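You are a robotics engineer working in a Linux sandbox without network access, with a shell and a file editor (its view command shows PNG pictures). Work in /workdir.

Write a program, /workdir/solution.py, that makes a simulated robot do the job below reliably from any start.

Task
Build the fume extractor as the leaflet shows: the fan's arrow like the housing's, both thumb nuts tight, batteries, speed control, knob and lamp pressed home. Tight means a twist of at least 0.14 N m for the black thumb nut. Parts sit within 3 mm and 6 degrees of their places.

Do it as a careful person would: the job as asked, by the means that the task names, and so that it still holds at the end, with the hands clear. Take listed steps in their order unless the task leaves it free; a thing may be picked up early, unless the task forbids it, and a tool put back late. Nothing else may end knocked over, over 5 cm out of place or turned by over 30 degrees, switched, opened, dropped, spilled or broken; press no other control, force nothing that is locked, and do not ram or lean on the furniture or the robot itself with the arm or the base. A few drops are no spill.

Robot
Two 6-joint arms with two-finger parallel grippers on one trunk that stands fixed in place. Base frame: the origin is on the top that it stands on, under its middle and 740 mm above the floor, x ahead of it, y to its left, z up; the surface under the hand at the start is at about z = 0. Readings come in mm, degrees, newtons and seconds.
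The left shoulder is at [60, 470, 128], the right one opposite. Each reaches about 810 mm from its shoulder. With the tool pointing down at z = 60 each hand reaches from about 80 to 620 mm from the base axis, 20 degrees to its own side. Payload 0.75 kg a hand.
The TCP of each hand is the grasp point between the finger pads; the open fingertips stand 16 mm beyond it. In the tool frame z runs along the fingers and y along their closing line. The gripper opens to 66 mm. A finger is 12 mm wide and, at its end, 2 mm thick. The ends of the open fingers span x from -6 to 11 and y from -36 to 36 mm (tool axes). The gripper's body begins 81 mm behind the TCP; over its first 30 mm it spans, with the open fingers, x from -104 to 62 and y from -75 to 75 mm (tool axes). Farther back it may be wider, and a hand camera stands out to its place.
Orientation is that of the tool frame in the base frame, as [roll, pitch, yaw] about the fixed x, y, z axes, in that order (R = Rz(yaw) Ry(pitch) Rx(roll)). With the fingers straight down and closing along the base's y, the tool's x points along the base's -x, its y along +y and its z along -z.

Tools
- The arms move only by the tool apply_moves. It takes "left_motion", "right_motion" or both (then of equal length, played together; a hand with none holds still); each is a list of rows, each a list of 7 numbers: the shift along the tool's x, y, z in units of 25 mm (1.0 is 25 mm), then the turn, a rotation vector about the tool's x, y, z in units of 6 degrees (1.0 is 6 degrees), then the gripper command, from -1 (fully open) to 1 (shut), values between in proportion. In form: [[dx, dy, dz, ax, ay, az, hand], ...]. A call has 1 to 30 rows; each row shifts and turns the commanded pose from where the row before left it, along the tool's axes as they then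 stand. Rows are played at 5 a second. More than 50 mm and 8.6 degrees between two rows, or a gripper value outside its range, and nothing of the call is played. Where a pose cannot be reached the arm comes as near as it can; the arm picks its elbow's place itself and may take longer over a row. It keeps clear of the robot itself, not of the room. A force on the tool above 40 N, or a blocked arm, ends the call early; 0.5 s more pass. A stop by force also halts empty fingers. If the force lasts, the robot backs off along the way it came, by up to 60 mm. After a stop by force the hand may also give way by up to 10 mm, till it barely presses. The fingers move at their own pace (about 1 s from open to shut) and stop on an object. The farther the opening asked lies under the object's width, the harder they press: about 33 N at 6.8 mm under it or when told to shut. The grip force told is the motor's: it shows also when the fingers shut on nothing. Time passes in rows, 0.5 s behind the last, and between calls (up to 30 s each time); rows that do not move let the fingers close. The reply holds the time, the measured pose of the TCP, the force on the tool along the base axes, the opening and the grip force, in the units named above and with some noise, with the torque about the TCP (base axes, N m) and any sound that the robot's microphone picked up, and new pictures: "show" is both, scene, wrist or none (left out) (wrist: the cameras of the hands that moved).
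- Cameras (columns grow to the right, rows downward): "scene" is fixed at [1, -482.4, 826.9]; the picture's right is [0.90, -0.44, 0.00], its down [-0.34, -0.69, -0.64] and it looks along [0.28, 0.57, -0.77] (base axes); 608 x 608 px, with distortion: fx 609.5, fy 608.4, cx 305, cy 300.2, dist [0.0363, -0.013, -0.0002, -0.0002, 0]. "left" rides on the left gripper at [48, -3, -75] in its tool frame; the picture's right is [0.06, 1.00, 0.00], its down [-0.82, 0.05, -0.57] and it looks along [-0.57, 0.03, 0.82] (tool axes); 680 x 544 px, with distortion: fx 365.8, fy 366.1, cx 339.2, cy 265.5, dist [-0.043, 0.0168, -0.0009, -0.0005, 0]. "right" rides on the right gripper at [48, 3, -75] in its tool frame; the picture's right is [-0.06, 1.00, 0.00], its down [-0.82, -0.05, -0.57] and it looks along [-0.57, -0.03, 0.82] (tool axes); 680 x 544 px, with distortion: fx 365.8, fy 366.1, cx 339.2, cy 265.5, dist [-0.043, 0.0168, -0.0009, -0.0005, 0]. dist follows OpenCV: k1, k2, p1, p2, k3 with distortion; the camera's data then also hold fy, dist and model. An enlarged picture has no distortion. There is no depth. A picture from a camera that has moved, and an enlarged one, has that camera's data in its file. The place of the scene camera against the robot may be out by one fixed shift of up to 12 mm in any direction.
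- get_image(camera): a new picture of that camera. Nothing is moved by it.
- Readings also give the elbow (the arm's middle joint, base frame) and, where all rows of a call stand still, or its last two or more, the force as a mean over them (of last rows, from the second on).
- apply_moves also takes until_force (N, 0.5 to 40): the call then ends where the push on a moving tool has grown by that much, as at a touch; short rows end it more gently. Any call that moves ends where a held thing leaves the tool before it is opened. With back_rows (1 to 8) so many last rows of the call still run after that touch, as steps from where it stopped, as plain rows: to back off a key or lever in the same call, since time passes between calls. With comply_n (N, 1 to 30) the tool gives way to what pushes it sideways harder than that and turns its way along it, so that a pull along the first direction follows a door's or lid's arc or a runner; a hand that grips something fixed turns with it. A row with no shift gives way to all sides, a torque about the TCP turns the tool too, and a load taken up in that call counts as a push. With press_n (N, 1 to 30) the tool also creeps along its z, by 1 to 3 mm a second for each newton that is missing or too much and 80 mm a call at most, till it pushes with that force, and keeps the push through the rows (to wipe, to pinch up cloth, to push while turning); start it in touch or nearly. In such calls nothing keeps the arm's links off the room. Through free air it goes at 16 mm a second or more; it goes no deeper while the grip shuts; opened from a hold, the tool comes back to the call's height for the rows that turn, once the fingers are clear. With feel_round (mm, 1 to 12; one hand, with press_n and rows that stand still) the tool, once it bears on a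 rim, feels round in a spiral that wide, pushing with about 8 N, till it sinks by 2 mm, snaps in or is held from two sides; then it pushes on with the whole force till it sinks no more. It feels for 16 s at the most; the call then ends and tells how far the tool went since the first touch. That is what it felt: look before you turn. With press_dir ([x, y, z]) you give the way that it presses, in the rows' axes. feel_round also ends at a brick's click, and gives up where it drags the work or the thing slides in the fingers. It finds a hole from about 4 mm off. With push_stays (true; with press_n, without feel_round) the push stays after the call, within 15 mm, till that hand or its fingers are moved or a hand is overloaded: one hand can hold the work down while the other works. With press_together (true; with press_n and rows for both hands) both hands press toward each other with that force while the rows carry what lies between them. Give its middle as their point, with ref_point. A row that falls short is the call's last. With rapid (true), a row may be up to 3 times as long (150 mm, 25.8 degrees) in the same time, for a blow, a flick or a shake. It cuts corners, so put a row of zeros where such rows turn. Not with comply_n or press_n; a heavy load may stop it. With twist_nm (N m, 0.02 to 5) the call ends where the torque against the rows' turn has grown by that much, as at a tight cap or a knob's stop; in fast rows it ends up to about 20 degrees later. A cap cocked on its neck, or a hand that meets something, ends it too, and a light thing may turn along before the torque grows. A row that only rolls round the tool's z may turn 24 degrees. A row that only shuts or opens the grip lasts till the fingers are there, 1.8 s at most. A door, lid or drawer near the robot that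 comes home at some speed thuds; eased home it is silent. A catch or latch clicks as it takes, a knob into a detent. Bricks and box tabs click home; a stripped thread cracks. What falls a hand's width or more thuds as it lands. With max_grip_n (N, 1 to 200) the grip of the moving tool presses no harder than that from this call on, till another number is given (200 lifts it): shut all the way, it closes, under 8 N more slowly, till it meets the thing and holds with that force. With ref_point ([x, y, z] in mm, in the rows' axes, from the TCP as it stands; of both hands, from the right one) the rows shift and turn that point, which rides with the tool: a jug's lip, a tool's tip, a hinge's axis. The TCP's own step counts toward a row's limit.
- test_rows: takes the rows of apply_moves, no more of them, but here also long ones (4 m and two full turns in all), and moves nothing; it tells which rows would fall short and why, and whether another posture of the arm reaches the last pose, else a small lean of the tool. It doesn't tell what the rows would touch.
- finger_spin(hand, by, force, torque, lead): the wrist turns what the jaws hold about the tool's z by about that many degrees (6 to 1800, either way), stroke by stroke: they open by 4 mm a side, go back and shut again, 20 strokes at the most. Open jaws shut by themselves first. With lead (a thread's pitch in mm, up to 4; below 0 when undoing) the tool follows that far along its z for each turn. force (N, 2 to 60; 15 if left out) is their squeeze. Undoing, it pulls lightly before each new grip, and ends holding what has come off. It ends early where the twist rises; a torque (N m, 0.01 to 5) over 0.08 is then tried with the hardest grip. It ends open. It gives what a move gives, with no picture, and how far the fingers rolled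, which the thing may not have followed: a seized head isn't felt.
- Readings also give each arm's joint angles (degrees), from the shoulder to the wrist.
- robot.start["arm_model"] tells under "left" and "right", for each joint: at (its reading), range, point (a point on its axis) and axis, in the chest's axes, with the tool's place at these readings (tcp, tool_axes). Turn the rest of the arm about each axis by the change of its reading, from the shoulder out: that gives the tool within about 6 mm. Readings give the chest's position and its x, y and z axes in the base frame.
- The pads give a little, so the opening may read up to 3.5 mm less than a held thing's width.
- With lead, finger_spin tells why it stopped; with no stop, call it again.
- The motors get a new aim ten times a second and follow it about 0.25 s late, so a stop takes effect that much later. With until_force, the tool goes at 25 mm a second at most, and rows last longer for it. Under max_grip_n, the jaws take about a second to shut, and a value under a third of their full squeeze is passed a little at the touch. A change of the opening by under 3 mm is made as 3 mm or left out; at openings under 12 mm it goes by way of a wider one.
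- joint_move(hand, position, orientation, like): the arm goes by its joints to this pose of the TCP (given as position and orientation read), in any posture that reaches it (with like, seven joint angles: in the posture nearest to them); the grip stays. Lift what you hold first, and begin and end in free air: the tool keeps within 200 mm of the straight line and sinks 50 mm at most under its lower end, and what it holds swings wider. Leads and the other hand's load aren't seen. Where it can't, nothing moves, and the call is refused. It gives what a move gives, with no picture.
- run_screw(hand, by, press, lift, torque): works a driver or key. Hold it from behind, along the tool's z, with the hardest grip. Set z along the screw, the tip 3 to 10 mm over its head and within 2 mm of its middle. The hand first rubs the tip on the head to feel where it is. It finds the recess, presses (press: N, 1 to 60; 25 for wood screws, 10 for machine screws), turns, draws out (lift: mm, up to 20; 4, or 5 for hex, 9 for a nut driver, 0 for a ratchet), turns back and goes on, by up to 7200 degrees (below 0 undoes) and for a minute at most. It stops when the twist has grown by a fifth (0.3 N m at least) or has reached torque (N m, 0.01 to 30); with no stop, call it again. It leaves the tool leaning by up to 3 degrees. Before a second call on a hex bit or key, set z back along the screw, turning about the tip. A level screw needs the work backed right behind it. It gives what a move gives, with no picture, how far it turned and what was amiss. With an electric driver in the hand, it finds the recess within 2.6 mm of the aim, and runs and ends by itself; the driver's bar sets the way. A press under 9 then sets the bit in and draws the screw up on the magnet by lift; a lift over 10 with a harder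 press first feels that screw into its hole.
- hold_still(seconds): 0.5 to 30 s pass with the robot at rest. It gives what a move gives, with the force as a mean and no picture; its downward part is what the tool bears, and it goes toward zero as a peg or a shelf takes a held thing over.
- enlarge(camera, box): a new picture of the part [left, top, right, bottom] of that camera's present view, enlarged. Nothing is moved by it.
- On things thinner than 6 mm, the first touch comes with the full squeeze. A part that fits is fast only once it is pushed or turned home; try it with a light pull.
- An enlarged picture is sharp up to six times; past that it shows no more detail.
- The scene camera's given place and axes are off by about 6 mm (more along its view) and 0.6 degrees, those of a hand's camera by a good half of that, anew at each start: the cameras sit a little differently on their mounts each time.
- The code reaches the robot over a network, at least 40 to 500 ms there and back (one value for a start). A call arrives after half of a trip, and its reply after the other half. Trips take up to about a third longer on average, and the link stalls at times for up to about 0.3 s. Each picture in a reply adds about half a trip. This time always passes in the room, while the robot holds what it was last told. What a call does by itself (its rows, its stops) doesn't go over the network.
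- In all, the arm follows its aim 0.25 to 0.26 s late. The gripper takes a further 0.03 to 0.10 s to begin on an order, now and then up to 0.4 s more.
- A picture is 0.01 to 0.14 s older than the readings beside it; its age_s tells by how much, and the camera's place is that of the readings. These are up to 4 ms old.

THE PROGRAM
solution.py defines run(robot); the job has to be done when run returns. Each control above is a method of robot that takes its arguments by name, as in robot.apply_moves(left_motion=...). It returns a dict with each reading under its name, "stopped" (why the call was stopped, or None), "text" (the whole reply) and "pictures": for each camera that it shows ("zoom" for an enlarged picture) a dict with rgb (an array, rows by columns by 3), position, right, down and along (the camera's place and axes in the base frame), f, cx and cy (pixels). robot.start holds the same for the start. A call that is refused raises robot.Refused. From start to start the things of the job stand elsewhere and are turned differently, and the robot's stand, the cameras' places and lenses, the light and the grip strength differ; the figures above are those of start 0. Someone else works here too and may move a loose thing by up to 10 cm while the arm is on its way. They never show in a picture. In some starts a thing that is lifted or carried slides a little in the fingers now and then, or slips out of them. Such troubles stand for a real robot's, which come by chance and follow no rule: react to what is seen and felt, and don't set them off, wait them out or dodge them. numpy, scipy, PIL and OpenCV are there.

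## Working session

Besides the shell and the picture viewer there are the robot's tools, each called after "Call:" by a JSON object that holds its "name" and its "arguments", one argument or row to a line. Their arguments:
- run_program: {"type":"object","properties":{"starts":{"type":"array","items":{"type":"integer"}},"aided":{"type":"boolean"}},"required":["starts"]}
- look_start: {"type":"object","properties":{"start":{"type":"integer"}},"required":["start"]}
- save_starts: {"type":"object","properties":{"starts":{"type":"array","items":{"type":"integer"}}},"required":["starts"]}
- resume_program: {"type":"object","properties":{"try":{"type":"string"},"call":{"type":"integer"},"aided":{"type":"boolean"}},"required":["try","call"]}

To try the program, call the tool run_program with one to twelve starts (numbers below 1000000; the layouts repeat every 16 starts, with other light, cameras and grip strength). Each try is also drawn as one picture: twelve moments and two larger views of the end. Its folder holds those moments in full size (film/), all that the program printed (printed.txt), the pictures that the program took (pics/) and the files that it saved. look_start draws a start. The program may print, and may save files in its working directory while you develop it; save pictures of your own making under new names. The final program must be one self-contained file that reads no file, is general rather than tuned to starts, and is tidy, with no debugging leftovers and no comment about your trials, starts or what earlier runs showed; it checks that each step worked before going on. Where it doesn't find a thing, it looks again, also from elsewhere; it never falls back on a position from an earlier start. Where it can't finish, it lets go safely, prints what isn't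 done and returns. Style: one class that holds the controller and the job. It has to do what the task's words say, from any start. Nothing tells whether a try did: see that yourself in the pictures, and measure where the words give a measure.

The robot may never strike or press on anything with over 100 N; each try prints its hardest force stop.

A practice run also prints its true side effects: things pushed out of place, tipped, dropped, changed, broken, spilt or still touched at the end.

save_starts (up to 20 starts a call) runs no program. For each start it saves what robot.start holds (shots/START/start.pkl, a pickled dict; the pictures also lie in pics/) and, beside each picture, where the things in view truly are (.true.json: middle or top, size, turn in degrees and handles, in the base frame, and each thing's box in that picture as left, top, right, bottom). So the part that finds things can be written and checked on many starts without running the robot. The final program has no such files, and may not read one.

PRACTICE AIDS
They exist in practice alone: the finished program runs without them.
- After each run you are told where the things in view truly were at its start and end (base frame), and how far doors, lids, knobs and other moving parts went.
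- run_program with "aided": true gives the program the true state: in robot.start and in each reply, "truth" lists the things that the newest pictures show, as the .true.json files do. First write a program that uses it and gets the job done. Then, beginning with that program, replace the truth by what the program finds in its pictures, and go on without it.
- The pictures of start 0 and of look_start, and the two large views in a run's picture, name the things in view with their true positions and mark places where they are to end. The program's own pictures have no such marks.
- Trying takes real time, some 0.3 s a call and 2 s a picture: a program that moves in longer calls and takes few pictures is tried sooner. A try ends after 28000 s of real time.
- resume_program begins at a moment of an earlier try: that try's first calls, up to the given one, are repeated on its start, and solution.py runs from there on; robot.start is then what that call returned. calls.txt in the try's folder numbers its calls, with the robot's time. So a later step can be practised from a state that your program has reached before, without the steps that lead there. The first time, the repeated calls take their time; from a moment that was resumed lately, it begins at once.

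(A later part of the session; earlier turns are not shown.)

```bash
cd /workdir; cat src/50_arm.py src/55_room.py src/60_motion.py
```

```text
# ---------------------------------------------------------------- the arm
# Joint vectors have six angles. At zero the arm points straight up; poses are given from the shoulder.

ELBOW, FOREARM, HAND = np.array([59.5, 0.0, 300.0]), 300.0, 199.7
LOWEST, HIGHEST = np.array([-120.0, -85, 18, -150, 18, -169]), np.array([120.0, 66, 165, 150, 122, 169])


def about(axis, angles):
    """Rotations about the x, y or z axis (0, 1 or 2) for an array of angles."""
    result = np.zeros(np.shape(angles) + (3, 3))
    a, b = (axis + 1) % 3, (axis + 2) % 3
    result[..., axis, axis] = 1
    result[..., a, a] = result[..., b, b] = np.cos(angles * RAD)
    result[..., b, a] = np.sin(angles * RAD)
    result[..., a, b] = -result[..., b, a]
    return result


def links(q):
    """The places of the elbow and the wrist, and the tool's pose."""
    upper = about(2, q[..., 0]) @ about(1, q[..., 1])
    lower = upper @ about(1, q[..., 2])
    elbow = upper @ ELBOW
    wrist = elbow + FOREARM * lower[..., 2]
    tool = np.zeros(q.shape[:-1] + (4, 4))
    tool[..., :3, :3] = lower @ about(2, q[..., 3]) @ about(1, q[..., 4]) @ about(2, q[..., 5])
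    tool[..., :3, 3], tool[..., 3, 3] = wrist + HAND * tool[..., :3, 2], 1
    return elbow, wrist, tool


def forward(q):
    return links(np.asarray(q, float))[2]


def backward(tool):
    """The joints for tool poses, with the elbow up; out of reach, the arm is stretched toward them."""
    wrist = tool[..., :3, 3] - HAND * tool[..., :3, 2]
    upper, slant = np.linalg.norm(ELBOW), np.arctan2(ELBOW[0], ELBOW[2])
    bend = np.arccos(np.clip(((wrist ** 2).sum(-1) - upper ** 2 - FOREARM ** 2) / (2 * upper * FOREARM), -1, 1))
    lean = (np.arctan2(np.hypot(wrist[..., 0], wrist[..., 1]), wrist[..., 2])
            - np.arctan2(FOREARM * np.sin(bend), upper + FOREARM * np.cos(bend)))
    heading = np.arctan2(wrist[..., 1], wrist[..., 0])
    rest = np.swapaxes(about(2, heading / RAD) @ about(1, (lean + bend) / RAD), -1, -2) @ tool[..., :3, :3]
    return np.stack([heading, lean - slant, bend + slant, np.arctan2(rest[..., 1, 2], rest[..., 0, 2]),
                     np.arccos(np.clip(rest[..., 2, 2], -1, 1)), np.arctan2(rest[..., 2, 1], -rest[..., 2, 0])],
                    -1) / RAD


def leeway(q):
    """How many degrees the tightest joint has left. The upper arm may not lean far back over the table's ends."""
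    aside = ELBOW[2] * np.minimum(np.sin(q[..., 1] * RAD), 0) * np.sin(q[..., 0] * RAD)
    return np.minimum(np.minimum(q - LOWEST, HIGHEST - q).min(-1), (90 - np.abs(aside)) / 3)


def differences(a, b, pivots):
    """The steps that nudge each of the poses b onto the poses a."""
    change = a @ np.linalg.inv(b)
    shifts = np.einsum("nij,nj->ni", change[:, :3, :3], pivots) + change[:, :3, 3] - pivots
    return np.c_[shifts, Rotation.from_matrix(change[:, :3, :3]).as_rotvec() / RAD]


def jacobian(shoulder, q, pivot):
    """The nudge of the tool about a pivot for one degree of each joint."""
    tools = shoulder @ forward(q + 0.01 * np.eye(6))
    return differences(tools, (shoulder @ forward(q))[None], np.tile(pivot, (6, 1))).T / 0.01


def rows_between(tools, grip):
    """The rows for apply_moves that lead from each tool pose to the next."""
    steps = np.linalg.inv(tools[:-1]) @ tools[1:]
    turns = Rotation.from_matrix(steps[:, :3, :3]).as_rotvec() / RAD
    return np.c_[steps[:, :3, 3] / 25, turns / 6, np.full(len(steps), grip)].tolist()


def paced(path, speed, turning=7.5):
    """Points along a dense joint path, one for each row, at up to speed mm a row and easing in and out."""
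    tools = forward(path)
    steps = differences(tools[1:], tools[:-1], tools[:-1, :3, 3])
    need = np.maximum(np.linalg.norm(steps[:, :3], axis=1) / speed, np.linalg.norm(steps[:, 3:], axis=1) / turning)
    need = np.r_[0, np.cumsum(np.maximum(need, np.abs(np.diff(path, axis=0)).max(1) / 9) + 1e-9)]
    count = int(np.ceil(need[-1] + 1.4)) if need[-1] > 1 else 1
    rates = np.minimum(1, np.minimum(np.arange(count) + 1, 0.8 * (count - np.arange(count)) - 0.3) / 1.6)
    marks = np.cumsum(rates) / rates.sum() * need[-1]
    return np.stack([np.interp(marks, need, path[:, joint]) for joint in range(6)], 1)


# A calibration holds nudges of the shoulder and of the camera's mount, and for each joint the error of its
# reading: a fixed part, a part that follows the load, and the play in the way that it last turned.
CALIBRATION_SPREAD = np.array([[20, 20, 0.6, 0.1, 0.1, 1], [2.5, 2.5, 2.5, 0.35, 0.35, 0.35], [1, 1, 1, 3, 1.5, 3],
                               [0.01, 0.4, 0.4, 0.4, 0.4, 0.01], [0.05, 0.05, 0.05, 0.2, 0.2, 0.1]])
SLACK_SPREAD = np.array([0.04, 0.05, 0.06, 0.12, 0.1, 0.1])


def loads(q):
    """For each joint, a figure for the weight that it bears, about zero in the middle of the work area."""
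    elbow, wrist, tool = links(q)
    forearm = (wrist - elbow) / FOREARM
    hang = np.cross(Z, tool[..., :3, 2])
    out = np.hypot(forearm[..., 0], forearm[..., 1])
    return np.stack([0 * out, np.hypot(wrist[..., 0], wrist[..., 1]) / 300 - 1.3, out - 0.9,
                     (hang * forearm).sum(-1), (hang * unit(np.cross(forearm, tool[..., :3, 2]))).sum(-1), 0 * out], -1)


def reading_error(calibration, q, way):
    return calibration[2] + calibration[3] * loads(q) + calibration[4] * way


def camera_poses(arm, calibration, q, way):
    return (nudged(arm.rough_shoulder, calibration[0]) @ forward(q + reading_error(calibration, q, way))
            @ nudged(arm.rough_mount, calibration[1]))


def calibrate(arm):
    """Fits an arm's calibration to all its sightings of the site; what the last one leaves over is slack."""
    q, way, cameras, pivots, whiteners = (np.array([getattr(s, key) for s in arm.sightings])
                                          for key in ("q", "way", "camera", "pivot", "whitener"))

    def misses(calibration):
        steps = differences(cameras, camera_poses(arm, calibration, q, way), pivots)
        return np.einsum("nij,nj->ni", whiteners, steps)

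    values = arm.calibration / CALIBRATION_SPREAD
    for _ in range(3):
        now = misses(values * CALIBRATION_SPREAD)
        trust = 1 / np.sqrt(1 + (now ** 2).sum(1, keepdims=True) / 40)
        slopes = np.stack([((now - misses((values + step) * CALIBRATION_SPREAD)) * trust).ravel() / 1e-3
                           for step in 1e-3 * np.eye(values.size).reshape(-1, *values.shape)], 1)
        values = values + np.linalg.solve(slopes.T @ slopes + np.eye(values.size),
                                          slopes.T @ (now * trust).ravel() - values.ravel()).reshape(values.shape)
    arm.calibration = values * CALIBRATION_SPREAD
    arm.shoulder = nudged(arm.rough_shoulder, arm.calibration[0])
    arm.mount = nudged(arm.rough_mount, arm.calibration[1])
    last = arm.sightings[-1]
    arm.slack = SLACK_SPREAD ** 2 * ((last.whitener @ last.jacobian).T @ misses(arm.calibration)[-1])


# ---------------------------------------------------------------- room to move

MAP_ORIGIN, MAP_SIZE = np.array([-560.0, -720.0]), np.array([960, 1440])
MARGINS, HEADROOM = (1, 2, 6, 12), np.array([0.5, 2.0, 4.0, 10.0])


def height_maps(pieces):
    """The heights of the pieces on a grid of 1 mm, widened by each of the margins."""
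    heights = np.zeros(MAP_SIZE[::-1], np.float32)
    for piece in sorted(pieces, key=lambda p: p.corners[:, 2].max()):
        outline = np.round(hull(piece.corners[:, :2] - MAP_ORIGIN) * 16).astype(np.int32)
        cv2.fillConvexPoly(heights, outline, float(piece.corners[:, 2].max()), shift=4)
    return np.stack([cv2.dilate(heights, cv2.getStructuringElement(cv2.MORPH_ELLIPSE, (2 * m + 1,) * 2))
                     for m in MARGINS])


def heights_at(maps, classes, points):
    cells = np.clip(np.round(points[..., :2] - MAP_ORIGIN), 0, MAP_SIZE - 1).astype(np.int32)
    return maps[classes, cells[..., 1], cells[..., 0]]


def clearance(maps, tools, points, classes):
    """For each tool pose, how far the lowest of the points that ride with it stays above its margin."""
    result = np.zeros(len(tools))
    for start in range(0, len(tools), 2000):
        some = tools[start:start + 2000].astype(np.float32)
        placed = np.swapaxes(some[:, :3, :3] @ points.T.astype(np.float32) + some[:, :3, 3:], 1, 2)
        result[start:start + 2000] = (placed[..., 2] - heights_at(maps, classes, placed) - HEADROOM[classes]).min(1)
    return result


def raised(q, by, count=8):
    """A path that lifts the tool: straight up where the arm reaches, else from the shoulder."""
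    path = backward(np.array([shifted(forward(q), Z * height) for height in np.linspace(0, by, count)]))
    if leeway(path).min() >= min(0, leeway(q) - 1e-6):
        return path
    return np.linspace(q, q - np.eye(6)[1] * by / np.linalg.norm(forward(q)[:2, 3]) / RAD, count)


# ---------------------------------------------------------------- the controller and the job

OPEN, MOVE_COST = 66.0, 40.0
# A joint stops short of its aim by a sag and, in the way that it turns, by its friction; both grow with its load.
LAG = np.array([[0, -0.9, -0.45, 0, -0.04, 0], [0.31, 0.55, 0.38, 0.13, 0.1, 0.3]]).T
LAG_PER_LOAD = np.array([[0, -0.93, -0.6, -0.48, -0.28, 0], [0, 0.43, 0, 0, 0, 0]]).T
LAG_SCATTER = np.array([0.09, 0.11, 0.18, 0.1, 0.18, 0.17])
STIFFNESS = np.array([50.0, 200, 200, 55, 100, 15])
PARK = np.array([0.0, -38, 118, 0, 100, 0])


class Trouble(Exception):
    """A step did not go as planned."""


class Lost(Trouble):
    """A part is not where it was taken to be."""


class Builder:
    """Builds the fume extractor. All poses are in the site frame, as the hands' cameras measure it."""

    def __init__(self, robot):
        self.robot = robot
        self.random = np.random.default_rng(0)
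        self.arms = [self.make_arm(side, robot.start) for side in ("left", "right")]
        self.parts, self.views, self.furniture = [], [], []
        self.cached_maps = (None, None)
        self.take(robot.start)

    # ------------------------------------------------------------ readings

    @staticmethod
    def measured(side, reply):
        return pose(reply[side + "_position"],
                    Rotation.from_euler("xyz", reply[side + "_orientation"], degrees=True).as_matrix())

    def make_arm(self, side, start):
        base = pose(np.add(start["chest position"], start["arm_model"][side]["point"][1]))
        mount = inverse(self.measured(side, start)) @ make_view(start["pictures"][side]).at
        return Record(side=side, base=base, rough_shoulder=base, shoulder=base, rough_mount=mount, mount=mount,
                      calibration=np.zeros_like(CALIBRATION_SPREAD), sightings=[], slack=np.zeros(6), way=np.zeros(6),
                      aim=None, opening=OPEN, held=None, lag=LAG.copy(),
                      doubt=np.tile(np.diag([0.12, 0.08]) ** 2, (6, 1, 1)))

    def take(self, reply):
        for arm in self.arms:
            arm.read = backward(inverse(arm.base) @ self.measured(arm.side, reply))
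            arm.width, arm.force = reply[arm.side + "_gripper_width"], np.array(reply[arm.side + "_force"])
        return reply

    @staticmethod
    def joints(arm):
        return arm.read + reading_error(arm.calibration, arm.read, arm.way) + arm.slack

    def tool(self, arm):
        return arm.shoulder @ forward(self.joints(arm))

    @staticmethod
    def joints_for(arm, tools):
        return backward(inverse(arm.shoulder) @ tools)

    # ------------------------------------------------------------ moving

    def regain_aim(self, arm):
        """Rows count from the commanded pose; where that is not known, this sets it to where the arm is."""
        if arm.aim is None:
            arm.aim = arm.read + self.lag(arm, arm.read, 0)
            tool = arm.base @ forward(arm.aim)
            angles = Rotation.from_matrix(tool[:3, :3]).as_euler("xyz", degrees=True)
            self.take(self.robot.joint_move(hand=arm.side, position=tool[:3, 3].tolist(), orientation=angles.tolist(),
                                            like=self.reply_angles(arm)))

    @staticmethod
    def reply_angles(arm):
        signs = [-1, 1, 1, -1, 1, -1] if arm.side == "left" else 1
        return np.insert(arm.read * signs, 2, 0).tolist()

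    def send(self, arm, aims, **options):
        """Plays one row for each set of joint aims."""
        self.regain_aim(arm)
        rows = rows_between(forward(np.vstack([arm.aim, aims])), 1 - 2 * arm.opening / OPEN)
        for start in range(0, len(rows), 30):
            reply = self.take(self.robot.apply_moves(**{arm.side + "_motion": rows[start:start + 30]}, **options))
            if reply["stopped"]:
                arm.aim = None
                return reply
        arm.aim = aims[-1]
        return reply

    @staticmethod
    def lag(arm, q, push):
        sag, friction = (arm.lag + LAG_PER_LOAD * loads(q)[:, None]).T
        return sag + push * np.maximum(friction, 0.06)

    def follow(self, arm, path, still=1, learn=True, press=None, **options):
        """Leads the joints along a path, with each motor's aim set ahead by its lag. Press is a wrench for the
        tool to exert at each point of the path."""
        self.regain_aim(arm)
        start = anchor = self.joints(arm)
        push, aims = np.zeros(6), []
        for i, q in enumerate(path):
            moving = np.abs(q - anchor) > 0.015
            push, anchor = np.where(moving, np.sign(q - anchor), push), np.where(moving, q, anchor)
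            arm.way = np.where(push != 0, push, arm.way)
            aims.append(q - reading_error(arm.calibration, q, arm.way) - arm.slack + self.lag(arm, q, push))
            if press is not None:
                slopes = jacobian(arm.shoulder, q, carry(arm.shoulder @ forward(q), PAD))
                aims[-1] += (press[i] * np.repeat([1e-3 / RAD, 1], 3)) @ slopes / STIFFNESS / RAD
        reply = self.send(arm, np.array(aims + aims[-1:] * still), **options)
        if learn and press is None and not reply["stopped"]:
            self.learn_lag(arm, push, np.abs(path[-1] - start))
        return reply

    def learn_lag(self, arm, push, travel):
        """A Kalman filter tracks each joint's sag and friction."""
        drift = min(0.1, 0.012 + 0.002 * travel[:5].sum())
        surprise = np.clip(arm.aim - arm.read - self.lag(arm, arm.read, push), -0.5, 0.5)
        for joint in range(6):
            doubt = arm.doubt[joint] + np.diag([drift, 0.4 * drift]) ** 2
            if push[joint]:
                effect = np.array([1.0, push[joint]])
                gain = doubt @ effect / (effect @ doubt @ effect + LAG_SCATTER[joint] ** 2)
                arm.lag[joint] += gain * surprise[joint]
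                doubt = doubt - np.outer(gain, effect @ doubt)
            arm.doubt[joint] = doubt
        arm.lag = np.clip(arm.lag, LAG - [0.8, 0.25], LAG + [0.8, 0.4])

    def glide(self, arm, goal, speed=20.0, start=None, **options):
        """Moves the tool along a straight line."""
        start = self.tool(arm) if start is None else start
        step = difference(goal, start)
        path = self.joints_for(arm, np.array([nudged(start, step * share) for share in np.linspace(0, 1, 25)]))
        if leeway(path).min() < -5:
            raise Trouble("a straight move is out of reach")
        return self.follow(arm, paced(path, speed), **options)

    def settle(self, arm, goal, point=None, within=0.5, tries=5):
        """Corrects the tool's pose till a point that rides with it is within so many mm of its place."""
        point = goal[:3, 3] if point is None else point
        for attempt in range(tries + 1):
            miss = difference(self.tool(arm), goal, point)
            size = np.linalg.norm(miss * [1, 1, 0.5, 0.8, 0.8, 0.5])
            if size < within or attempt == tries:
                return size
            self.glide(arm, goal, 10.0, still=0)

    def set_opening(self, arm, opening, rows=1, **options):
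        self.regain_aim(arm)
        arm.opening = float(np.clip(opening, 0, OPEN))
        return self.send(arm, np.tile(arm.aim, (rows, 1)), **options)

    def maps(self, without=None, seats=()):
        """Height maps of all that stands on the table but for one part, and of what is to be in some seats."""
        things = [(part.kind, part.pose) for part in self.parts if part is not without and part.pose is not None]
        things += [(kind, pose(place)) for kind, place in seats]
        key = [where.tobytes() for _, where in things]
        if key != self.cached_maps[0]:
            pieces = [moved(piece, where) for kind, where in things for piece in kind.form.pieces]
            self.cached_maps = (key, height_maps([*SITE.pieces, *self.furniture, *pieces]))
        return self.cached_maps[1]

    def headroom(self, arm, path):
        """For each set of joints, how far the gripper and its load stay above the widest margin."""
        points = gripper_points(arm.width)[0]
        if arm.held:
            points = np.vstack([points, carry(arm.held.in_hand, arm.held.part.kind.form.points[::5])])
        return clearance(self.maps(), arm.shoulder @ forward(path), points, np.full(len(points), 3))

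    def travel(self, arm, goal, speed=44.0):
        """Takes the arm to a set of joints: up as far as needed, across, and down."""
        self.regain_aim(arm)
        start = self.joints(arm)
        heights = (0, 15, 30, 50, 75, 105, 140, 190, 250)
        ups, downs = ([path for path in (raised(q, by) for by in heights)
                       if leeway(path[-1]) > -6 and self.headroom(arm, path[-1:])[0] >= 0] for q in (start, goal))
        for i, j in sorted(itertools.product(range(len(ups)), range(len(downs))), key=lambda p: sum(p) + max(p) / 9):
            across = np.linspace(ups[i][-1], downs[j][-1], 12 + int(np.abs(ups[i][-1] - downs[j][-1]).max()))
            if self.headroom(arm, across).min() >= 0:
                break
        else:
            raise Trouble("there is no free way for the arm")
        if np.abs(goal - start).max() > 25:
            arm.slack = np.zeros(6)
        for path, pace in ((np.vstack([ups[i], across]), speed), (downs[j][::-1], 18.0)):
            if np.abs(path[-1] - path[0]).max() > 0.01 and self.follow(arm, paced(path, pace))["stopped"]:
                raise Trouble("the arm was stopped on its way")

    def use(self, arm):
        """Makes room for an arm by parking the other one."""
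        for other in self.arms:
            if other is not arm and np.abs(self.joints(other) - PARK)[:3].max() > 8:
                self.travel(other, np.r_[PARK[:5], self.joints(other)[5].clip(-90, 90)])
        return arm
```

```bash
cd /workdir; cat src/70_looking.py src/75_inventory.py src/80_planning.py src/85_handling.py
```

```text
    # ------------------------------------------------------------ looking

    def bodies(self, without=None):
        return FIXED + [(part.kind.form, part.pose) for part in self.parts
                        if part is not without and part.pose is not None]

    def look(self, arm):
        """Takes a picture with a hand's camera, finds the camera's pose from the site and learns from that."""
        self.regain_aim(arm)
        view = make_view(self.send(arm, arm.aim[None], show="wrist")["pictures"][arm.side])
        tool = self.tool(arm)
        view.at, pivot = tool @ arm.mount, tool[:3, 3]
        fingers = finger_shape(arm.held.width if arm.held else arm.width)
        view.blockers = [(fingers, tool)] + ([(arm.held.part.kind.form, tool @ arm.held.in_hand)] if arm.held else [])
        others = self.bodies()[1:]
        if len(arm.sightings) < 4:
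            wide = len(arm.sightings) < 2
            starts = sweep(view, SITE, np.eye(4), others, 70 if wide else 25, (-5, -2.5, 0, 2.5, 5) if wide else (0,),
                           (0.96, 1, 1.04) if wide else (1,))
            result = max((fit([view], SITE, start, [10, 10, 10, 2, 2, 2], others, pivot=pivot, reaches=(8, 5, 3))
                          for start in [np.eye(4), *starts]), key=lambda r: r.score)
        else:
            result = fit([view], SITE, np.eye(4), [1.5, 1.5, 1.5, 0.3, 0.3, 0.3], others, pivot=pivot, reaches=(6, 3))
        view.score = result.score
        if result.score > 0.35 and result.count > 40:
            view.at = inverse(result.pose) @ view.at
            slopes = jacobian(arm.shoulder, self.joints(arm), pivot)
            spread = (np.linalg.inv(result.information * min(1, 100 / result.count) + 1e-3 * np.eye(6))
                      + slopes @ np.diag(SLACK_SPREAD ** 2) @ slopes.T)
            arm.sightings.append(Record(q=arm.read, way=arm.way, camera=view.at, pivot=pivot, jacobian=slopes,
                                        whitener=np.linalg.inv(np.linalg.cholesky(spread))))
            calibrate(arm)
        view.tool = view.at @ inverse(arm.mount)
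        view.blockers = [(fingers, view.tool)]
        return view

    def outlooks(self, arm, target=None, distance=(230, 340), slant=28, count=1500):
        """Random joint sets from which a hand's camera looks down at a target, or anywhere at the work area."""
        draw = self.random.uniform
        targets = np.c_[draw(-280, 160, count), draw(-400, 400, count), np.zeros(count)] if target is None else target
        looking = about(2, draw(0, 360, count)) @ about(1, 180 - slant * np.sqrt(draw(0, 1, count)))
        tools = np.tile(np.eye(4), (count, 1, 1))
        tools[:, :3, :3] = looking @ about(2, draw(0, 360, count)) @ about(1, np.full(count, 14.0))
        tools[:, :3, 3] = (targets - looking[..., 2] * draw(*distance, count)[:, None]
                           - tools[:, :3, :3] @ arm.mount[:3, 3])
        q = self.joints_for(arm, tools)
        q = q[(leeway(q) > 4) & (np.abs(q[:, 3]) < 70)]
        return q[self.headroom(arm, q) > (12 if len(arm.sightings) > 2 else 35)]

    def effort(self, arm, q):
        """About how many seconds it takes to get to each set of joints."""
        return (np.abs(q - self.joints(arm)) / [25, 25, 30, 38, 38, 38]).max(-1)

    def look_at(self, arm, target, unlike=(), **limits):
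        """Looks at a place from nearby, and from another side than some earlier views did."""
        options = self.outlooks(self.use(arm), target, **limits)
        if not len(options):
            raise Trouble("a place can't be looked at")
        cameras = arm.shoulder @ forward(options) @ arm.mount
        novelty = np.min([np.linalg.norm(unit(cameras[:, :3, 3] - target) - unit(view.at[:3, 3] - target), axis=1)
                          + 0.2 * np.linalg.norm(cameras[:, :3, 0] - view.at[:3, 0], axis=1) for view in unlike]
                         + [np.full(len(options), 0.9)], 0)
        self.travel(arm, options[(self.effort(arm, options) - 10 * novelty).argmin()])
        return self.look(arm)

    def in_sight(self, view, places):
        rays = places - view.at[:3, 3]
        seen = (np.linalg.norm(rays, axis=1) < 430) & (unit(rays)[:, 2] < -0.7)
        seen[seen] = unhidden(view, places[seen], self.bodies(), 25)
        return seen

    def scan(self, arm, places, need, count):
        """Looks from where most of the places that need a look are in sight; returns the views."""
        views, lens, fingers = [], self.views[-1], finger_shape(OPEN + 6)
        for _ in range(count):
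            options = self.outlooks(arm, count=700)[:90]
            tools = arm.shoulder @ forward(options)
            gains = np.array([need @ self.in_sight(Record(**{**vars(lens), "at": tool @ arm.mount,
                                                             "blockers": [(fingers, tool)]}), places) for tool in tools])
            if gains.max() < 14:
                break
            self.travel(self.use(arm), options[(gains / (6 + self.effort(arm, options))).argmax()])
            views.append(self.look(arm))
            need[self.in_sight(views[-1], places)] *= 0.25
        return views

    def survey(self):
        """Finds the site, calibrates both arms on it and takes pictures of the whole work area."""
        site = rough_site(make_view(self.robot.start["pictures"]["scene"]))
        for arm in self.arms:
            arm.shoulder = arm.rough_shoulder = inverse(site) @ arm.base
        stands = [(inverse(site)[:3, 3], 60, 700)] + [(arm.shoulder[:3, 3], 110, 190) for arm in self.arms]
        self.furniture = [lathe([(radius, 0), (radius, top)], "black", *place[:2]) for place, radius, top in stands]
        self.furniture += [box(205 + 15 * i, 400, -330, 330, 0, 30 * (i + 1), "white") for i in range(10)]
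        self.furniture += [box(-100, 200, -640, BOARD.y0 - 30, 0, 90, "blue")]
        self.furniture += [box(-560, 400, y + 125 * np.sign(y), 720 * np.sign(y), 0, 900, "white")
                           for y in (arm.shoulder[1, 3] for arm in self.arms)]
        unseen = [box(-330, 200, -420, 420, 0, 105, "black")]
        self.furniture += unseen
        places = np.array([(x, y, 15.0) for x in range(-300, 191, 25) for y in range(-410, 411, 25)])
        need = np.ones(len(places))
        for arm in self.arms[::-1]:
            views = []
            while len(arm.sightings) < 3:
                if len(views) > 7:
                    raise Trouble("the housing was not found")
                views.append(self.look_at(arm, np.array([-30.0, 0, 30]), views, distance=(280, 380), slant=40))
                need[self.in_sight(views[-1], places)] *= 0.4
            self.views += views
            self.views += self.scan(arm, places, need, 7)
        self.furniture = self.furniture[:-len(unseen)]
        self.cached_maps = (None, None)


    # ------------------------------------------------------------ keeping track of the parts

    def inventory(self):
        """Finds the parts: first those that stand in the holders, then the loose ones."""
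        self.parts = [Record(kind=kind, pose=None, fitted=False, views=[]) for kind, _ in STEPS]
        for kind, (x, y, _) in zip((FAN, CARBON, PLEATED, FLEECE, GRILLE, GRILLE), HOLDERS):
            next(part for part in self.parts if part.kind is kind and part.pose is None).pose = pose((x, y, HOLDER_FLOOR))
        for part in [part for part in self.parts if part.pose is not None]:
            others = self.bodies(part)
            views = views_of(self.views, part.kind, carry(part.pose, part.kind.middle) + 20 * Z, others, 3)
            result = judged(views, part.kind, part.pose, others, [1, 1, 0.5, 1, 1, 1], (4, 3)) if views else None
            part.pose, part.views = (result.pose, views) if result and result.quality > 0.25 else (None, [])
        order = [LID, PLEATED, CARBON, BATTERY, LAMP, KNOB, FAN, FLEECE, CONTROL, GRILLE, NUT]
        for part in sorted(self.parts, key=lambda part: order.index(part.kind)):
            if part.pose is None:
                self.find_in(self.views, part)

    def find_in(self, views, part):
        """Searches views for a part; a doubtful find has to be borne out by a closer look."""
        others = self.bodies(part)
        for result in search(views, part.kind, others)[:3]:
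            part.pose = result.pose
            part.views = views_of(views, part.kind, carry(part.pose, part.kind.middle), others, 3)
            if result.quality > 0.5 or result.quality > 0.15 and self.examine(part):
                return True
        part.pose, part.views = None, []
        return False

    def nearer_arm(self, place):
        return min(self.arms, key=lambda arm: np.linalg.norm((arm.shoulder[:3, 3] - place)[:2])
                   - 110 * (np.abs(self.joints(arm) - PARK)[:3].max() > 8))

    def examine(self, part, count=2):
        """Measures a loose part's pose anew from nearby; tells whether it is there."""
        place, others, views = carry(part.pose, part.kind.middle), self.bodies(part), []
        arm = self.nearer_arm(place)
        for _ in range(count):
            views.append(self.look_at(arm, place, views, distance=np.array([130, 200]) + part.kind.radius, slant=35))
        starts = [part.pose]
        for view in views:
            view.novel = ~explained(view, others)
            starts += guesses(view, part.kind, place, 2)
        result = max((locate(views, part.kind, start, others, (12, 6, 3)) for start in starts), key=lambda r: r.quality)
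        if result.quality > 0.38:
            part.pose, part.views = result.pose, views
        return result.quality > 0.38

    def recover(self, part, place):
        """Looks for a part around the place where it was last known, then farther and farther from there."""
        part.pose, views = None, []
        places = np.array([(x, y, 15.0) for x in range(-300, 191, 25) for y in range(-410, 411, 25)])
        for radius in (130, 260, 900, 900):
            need = 1.0 * (np.linalg.norm((places - place)[:, :2], axis=1) < radius)
            first = self.nearer_arm(place)
            for arm in [first] + [arm for arm in self.arms if arm is not first]:
                fresh = self.scan(arm, places, need, 3 if radius < 200 else 6)
                views += fresh
                if fresh and self.find_in(views, part):
                    return
        raise Trouble(f"the {part.kind.name} can't be found")

    def read_arrow(self, part):
        """Makes sure which way round the fan lies, from its arrow and the label on its hub."""
        place, others = carry(part.pose, part.kind.middle), self.bodies(part)
        for _ in range(5):
            part.pose, lead = arrow_turn(part.views, part.kind, part.pose, others)
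            if lead > 40:
                return
            part.views.append(self.look_at(self.nearer_arm(place), place, part.views, distance=(170, 260), slant=60))

    # ------------------------------------------------------------ planning

    def grasps_at(self, arm, kind, where, maps, seating=False, wanted=True):
        """For each grasp of a part at a pose: how awkward it is (infinite if it can't be done), and the tool's pose."""
        costs, best = np.full(len(kind.tools), np.inf), np.zeros((len(kind.tools), 4, 4))
        lies = where @ kind.twins
        up = np.einsum("tj,gjk->tgk", lies[:, 2, :3], kind.tools[:, :3, :3])
        steepest = 3 if seating and kind is NUT else 66
        twin, grasp = np.nonzero((np.abs(up[..., 1]) < 0.42) & (up[..., 2] < -np.cos(steepest * RAD)) & wanted)
        tools, up = lies[twin] @ kind.tools[grasp], up[twin, grasp]
        rise = kind.entry + 3 if seating else 30
        low, high = self.joints_for(arm, tools), self.joints_for(arm, shifted(tools, Z * rise))
        spare = np.where(np.abs(high - low).max(1) < 70, np.minimum(leeway(low), leeway(high)), -1)
        room = np.full(len(tools), -1.0)
        for width in set(kind.widths[grasp]):
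            some = (kind.widths[grasp] == width) & (spare > 1)
            room[some] = sum(share * clearance(maps, tools[some], *gripper_points(width + gap)).clip(-99, 6)
                             for gap, share in ((4 if seating else 7, 0.75), (15, 0.02)))
        cost = (kind.costs[grasp] + 3 * (np.arccos(-up[:, 2].clip(-1, 1)) / (30 * RAD)) ** 2 + 60 * np.abs(up[:, 1])
                + 40 / np.maximum(spare, 1) + 12 / (1 + np.maximum(room, 0)) + (low[:, 3] / 45) ** 2
                + (low[:, 5] / 110) ** 2)
        for i in np.argsort(-cost):
            if room[i] > 0:
                costs[grasp[i]], best[grasp[i]] = cost[i], tools[i]
        return costs, best

    @staticmethod
    def free_spots(kind, maps, count=14):
        """Places on flat ground with room for a part, spread over the work area."""
        grid = np.stack(np.meshgrid(np.arange(-300.0, 150, 5), np.arange(-400.0, 400, 5)), -1)
        flat = (np.abs(heights_at(maps, 1, grid) - ground_level(grid)) < 1) & (
            np.abs(inside_board(grid[..., 0], grid[..., 1])) > 5)
        room = ndimage.distance_transform_edt(flat) * 5 - kind.radius
        worth = np.where(room > 4, np.minimum(room, 35) - np.abs(grid[..., 1]) / 20, -np.inf)
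        spots = []
        while len(spots) < count and worth.max() > -np.inf:
            spots.append(grid.reshape(-1, 2)[worth.argmax()])
            worth[np.linalg.norm(grid - spots[-1], axis=-1) < 70] = -np.inf
        return spots

    def plan(self, part, step, whim=0.0, aside=False):
        """The first move of the easiest way to get a part to the seat of a step, directly or by setting it down
        between. A move aside always sets it down. Whim varies the choice after a failure."""
        kind, seat = part.kind, pose(STEPS[step][1])
        now, later = self.maps(part), self.maps(part, STEPS[:step] if aside else ())
        poses = [part.pose, seat]
        tables = [[self.grasps_at(arm, kind, part.pose, now) for arm in self.arms],
                  [self.grasps_at(arm, kind, seat, later, True) for arm in self.arms]]
        bias = whim * self.random.random((len(self.arms), len(kind.tools)))
        costs = np.array([[cost for cost, _ in row] for row in tables]) + bias
        if np.isfinite(costs[0].min()) and (aside or (costs[0] + costs[1]).min() > MOVE_COST + 25):
            rests = [spin @ rest for rest in kind.rests[:kind.stands]
                     for spin in spins(360 if kind.round and abs(rest[2, 2]) > 0.99 else 30)]
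            poses += [set_down(kind, rest, spot) for spot in self.free_spots(kind, later) for rest in rests]
            wanted = (kind.costs == 0) | (costs[0].min(0) < costs[0].min() + 6) | np.isfinite(costs[1]).any(0)
            tables += [[self.grasps_at(arm, kind, where, later, wanted=wanted) for arm in self.arms]
                       for where in poses[2:]]
            costs = np.array([[cost for cost, _ in row] for row in tables]) + bias
        rest_of_way = np.where(np.arange(len(poses)) == 1, 0, np.inf)
        for _ in range(4):
            onward = (costs + rest_of_way[:, None, None])[1:]
            totals = costs + onward.min(0) + MOVE_COST
            rest_of_way[2:] = totals[2:].min((1, 2))
        onward[0] += np.inf if aside else 0
        totals = costs[0] + onward.min(0)
        if not np.isfinite(totals.min()):
            return None
        side, grasp = np.unravel_index(totals.argmin(), totals.shape)
        target = 1 + onward[:, side, grasp].argmin()
        return Record(cost=totals.min(), arm=self.arms[side], part=part, grasp=kind.tools[grasp],
                      width=kind.widths[grasp], pick=tables[0][side][1][grasp], seating=target == 1,
                      goal=tables[target][side][1][grasp] @ inverse(kind.tools[grasp]))

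    def within_grasp(self, part, maps):
        return min(self.grasps_at(arm, part.kind, part.pose, maps)[0].min() for arm in self.arms) < 30

    # ------------------------------------------------------------ handling

    def widest_gap(self, maps, tool, width, gaps):
        """The widest of some gaps by which the fingers can stand off a part without meeting anything."""
        fitting = [gap for gap in gaps if clearance(maps, tool[None], *gripper_points(width + gap))[0] > 0]
        return max(fitting[0] if fitting else gaps[-1], 12.5 - width)

    def sight_part(self, arm, part, reaches):
        """Looks at a part from where the hand is. Returns its pose as the hand has to meet it."""
        view, others = self.look(arm), self.bodies(part)
        alone = judged([view], part.kind, part.pose, others, [4, 4, 1, 1.5, 1.5, 5], reaches)
        if alone.quality < 0.3:
            raise Lost(f"the {part.kind.name} is not where it was")
        if np.linalg.norm(difference(alone.pose, part.pose, alone.pivot)[:3]) > 4:
            part.views = []
        part.pose = nearest_twin(part.kind, alone.pose, part.pose)
        return self.tool(arm) @ inverse(view.tool) @ part.pose

    def pick(self, move):
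        """Takes a part from where it lies and lifts it clear."""
        arm, part, kind = self.use(move.arm), move.part, move.part.kind
        hold = inverse(part.pose) @ move.pick
        up = unit(Z - move.pick[2, 1] * move.pick[:3, 1])
        gap = self.widest_gap(self.maps(part), move.pick, move.width, (22, 16, 12, 9, 7))
        tips = carry(move.pick, gripper_points(move.width + gap)[0])[:, 2].min()
        clear = carry(part.pose, kind.form.corners)[:, 2].max() - tips + 4
        arm.opening = OPEN
        self.travel(arm, self.within_reach(arm, shifted(move.pick, up * (clear + 22))))
        first = self.sight_part(arm, part, (14, 7, 3))
        if np.linalg.norm(difference(first @ hold, move.pick)[:3]) > 7:
            raise Trouble(f"the {kind.name} has shifted")
        arm.opening = min(move.width + gap, OPEN)
        self.glide(arm, shifted(first @ hold, up * clear), 12.0, still=2)
        goal = self.sight_part(arm, part, (7, 3)) @ hold
        point = carry(goal, PAD)
        self.settle(arm, shifted(goal, up * clear), point + up * clear, within=min(1.2, gap / 8))
        self.glide(arm, goal, 7.0)
        if self.settle(arm, goal, point, within=0.9, tries=3) > 3.5:
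            raise Trouble(f"the fingers do not get to the {kind.name}")
        in_hand = inverse(self.tool(arm)) @ goal @ inverse(hold)
        self.set_opening(arm, 0)
        if not -4.5 < arm.width - move.width < 2:
            raise Lost(f"the fingers missed the {kind.name}")
        squeezed = in_hand @ hold
        in_hand = nudged(in_hand, np.r_[-carry(squeezed, PAD)[1] * Y, turn_vector(swing(squeezed[:3, 1], Y))],
                         carry(squeezed, PAD))
        arm.held = Record(part=part, in_hand=in_hand, width=move.width, reading=arm.width)
        arm.held.grasp = hold
        part.pose, part.views = None, []
        self.lift(arm, 22.0, up)

    def within_reach(self, arm, tool):
        """The joints for a tool pose; if it is out of reach, for the same point with the tool leaning a little."""
        toward = unit(np.cross(Z, arm.shoulder[:3, 3] - tool[:3, 3]))
        options = self.joints_for(arm, np.array([nudged(tool, np.r_[0, 0, 0, toward * lean], carry(tool, PAD))
                                                 for lean in np.arange(0, 25, 1.5)]))
        return options[np.minimum(leeway(options), 1).argmax()]

    def lift(self, arm, height, up=Z):
        start = self.tool(arm)
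        path = np.array([self.within_reach(arm, shifted(start, up * h)) for h in np.linspace(0, height, 8)])
        self.follow(arm, paced(path, 10.0), learn=False)

    def check_grip(self, arm):
        held = arm.held
        if abs(arm.width - held.reading) > 2.5:
            raise Lost(f"the {held.part.kind.name} slipped out of the fingers")

    def sight_load(self, arm):
        """Measures how the held part sits in the fingers, where it may have slid."""
        self.check_grip(arm)
        held, view = arm.held, self.look(arm)
        kind, axes = held.part.kind, np.kron(np.eye(2), view.tool[:3, :3])
        hold = axes @ np.diag(np.array([3, 0.7, 3, 1, 4, 1.0]) ** -2) @ axes.T
        pivot, expected = carry(view.tool, PAD), view.tool @ held.in_hand
        best = fit([view], kind.form, expected, hold, self.bodies(), pivot=pivot, reaches=(8, 4, 3), limit=400)
        if best.score < 0.55:
            for slide, twist in itertools.product((0, 4, 8), (0, -7, 7, -15, 15)):
                start = nudged(expected, np.r_[-slide * Z, twist * view.tool[:3, 1]], pivot)
                other = fit([view], kind.form, start, hold, self.bodies(), pivot=pivot, reaches=(12, 5, 3), limit=200)
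                best = other if other.score > best.score + 0.04 else best
        held.in_hand = inverse(view.tool) @ best.pose
        return best.score

    def push(self, arm, goal, force, rows=4, speed=6.0):
        """Moves the tool down toward a pose, with a force that builds up on the last part of the way."""
        start = self.tool(arm)
        step = difference(goal, start)
        path = paced(self.joints_for(arm, np.array([nudged(start, step * s) for s in np.linspace(0, 1, 12)])), speed)
        press = np.outer(np.r_[np.zeros(len(path)), np.linspace(0, force, rows + 1)[1:]], [0, 0, -1, 0, 0, 0])
        return self.follow(arm, np.vstack([path, np.tile(path[-1], (rows, 1))]), still=2, press=press)

    def relax(self, arm):
        """Takes all force off the tool, where it is."""
        self.follow(arm, np.tile(self.joints(arm), (2, 1)), learn=False)

    def release(self, arm):
        """Lets go of the held part and draws the fingers up clear of it."""
        held, tool = arm.held, self.tool(arm)
        part = held.part
        gap = self.widest_gap(self.maps(), tool, held.width, (16, 12, 9, 6, 4))
        self.set_opening(arm, held.width + gap)
        part.pose, arm.held = tool @ held.in_hand, None
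        tips = carry(tool, gripper_points(held.width + gap)[0])[:, 2].min()
        self.lift(arm, carry(part.pose, part.kind.form.corners)[:, 2].max() - tips + 20)

    def bring(self, arm, goal, height):
        """Carries the held part to some height over a pose, and returns the nearest twin of that pose."""
        held = arm.held
        self.travel(arm, self.within_reach(arm, shifted(goal @ inverse(held.in_hand), Z * height)), 36.0)
        self.sight_load(arm)
        return nearest_twin(held.part.kind, goal, self.tool(arm) @ held.in_hand)

    def put_down(self, arm, goal):
        goal = self.bring(arm, goal, 22)
        tool = goal @ inverse(arm.held.in_hand)
        self.glide(arm, shifted(tool, 5 * Z), 8.0)
        self.settle(arm, shifted(tool, 5 * Z), within=1.5, tries=2)
        self.push(arm, shifted(tool, -Z), 1.5, rows=1, speed=3.0)
        self.relax(arm)
        self.release(arm)

    def enter(self, arm, seat, tries=9):
        """Lowers the held part into the guides of its seat; where it meets a rim, it tries again beside."""
        held, entry = arm.held, arm.held.part.kind.entry
        depth = min(7.0, entry - 2)
        for attempt in range(tries):
            aside = turn(Z * 137.5 * attempt) @ X * 0.5 * np.sqrt(max(attempt - 1, 0))
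            above = shifted(seat, Z * (entry + 3) + aside)
            self.glide(arm, above @ inverse(held.in_hand), 8.0, learn=attempt == 0)
            self.sight_load(arm)
            self.settle(arm, above @ inverse(held.in_hand), above[:3, 3], within=0.55, tries=6)
            self.push(arm, shifted(above, -Z * (3 + depth)) @ inverse(held.in_hand), 2.0, rows=1, speed=3.0)
            if (self.tool(arm) @ held.in_hand)[2, 3] < seat[2, 3] + entry - 3:
                return
        raise Trouble(f"the {held.part.kind.name} does not go into its seat")
```

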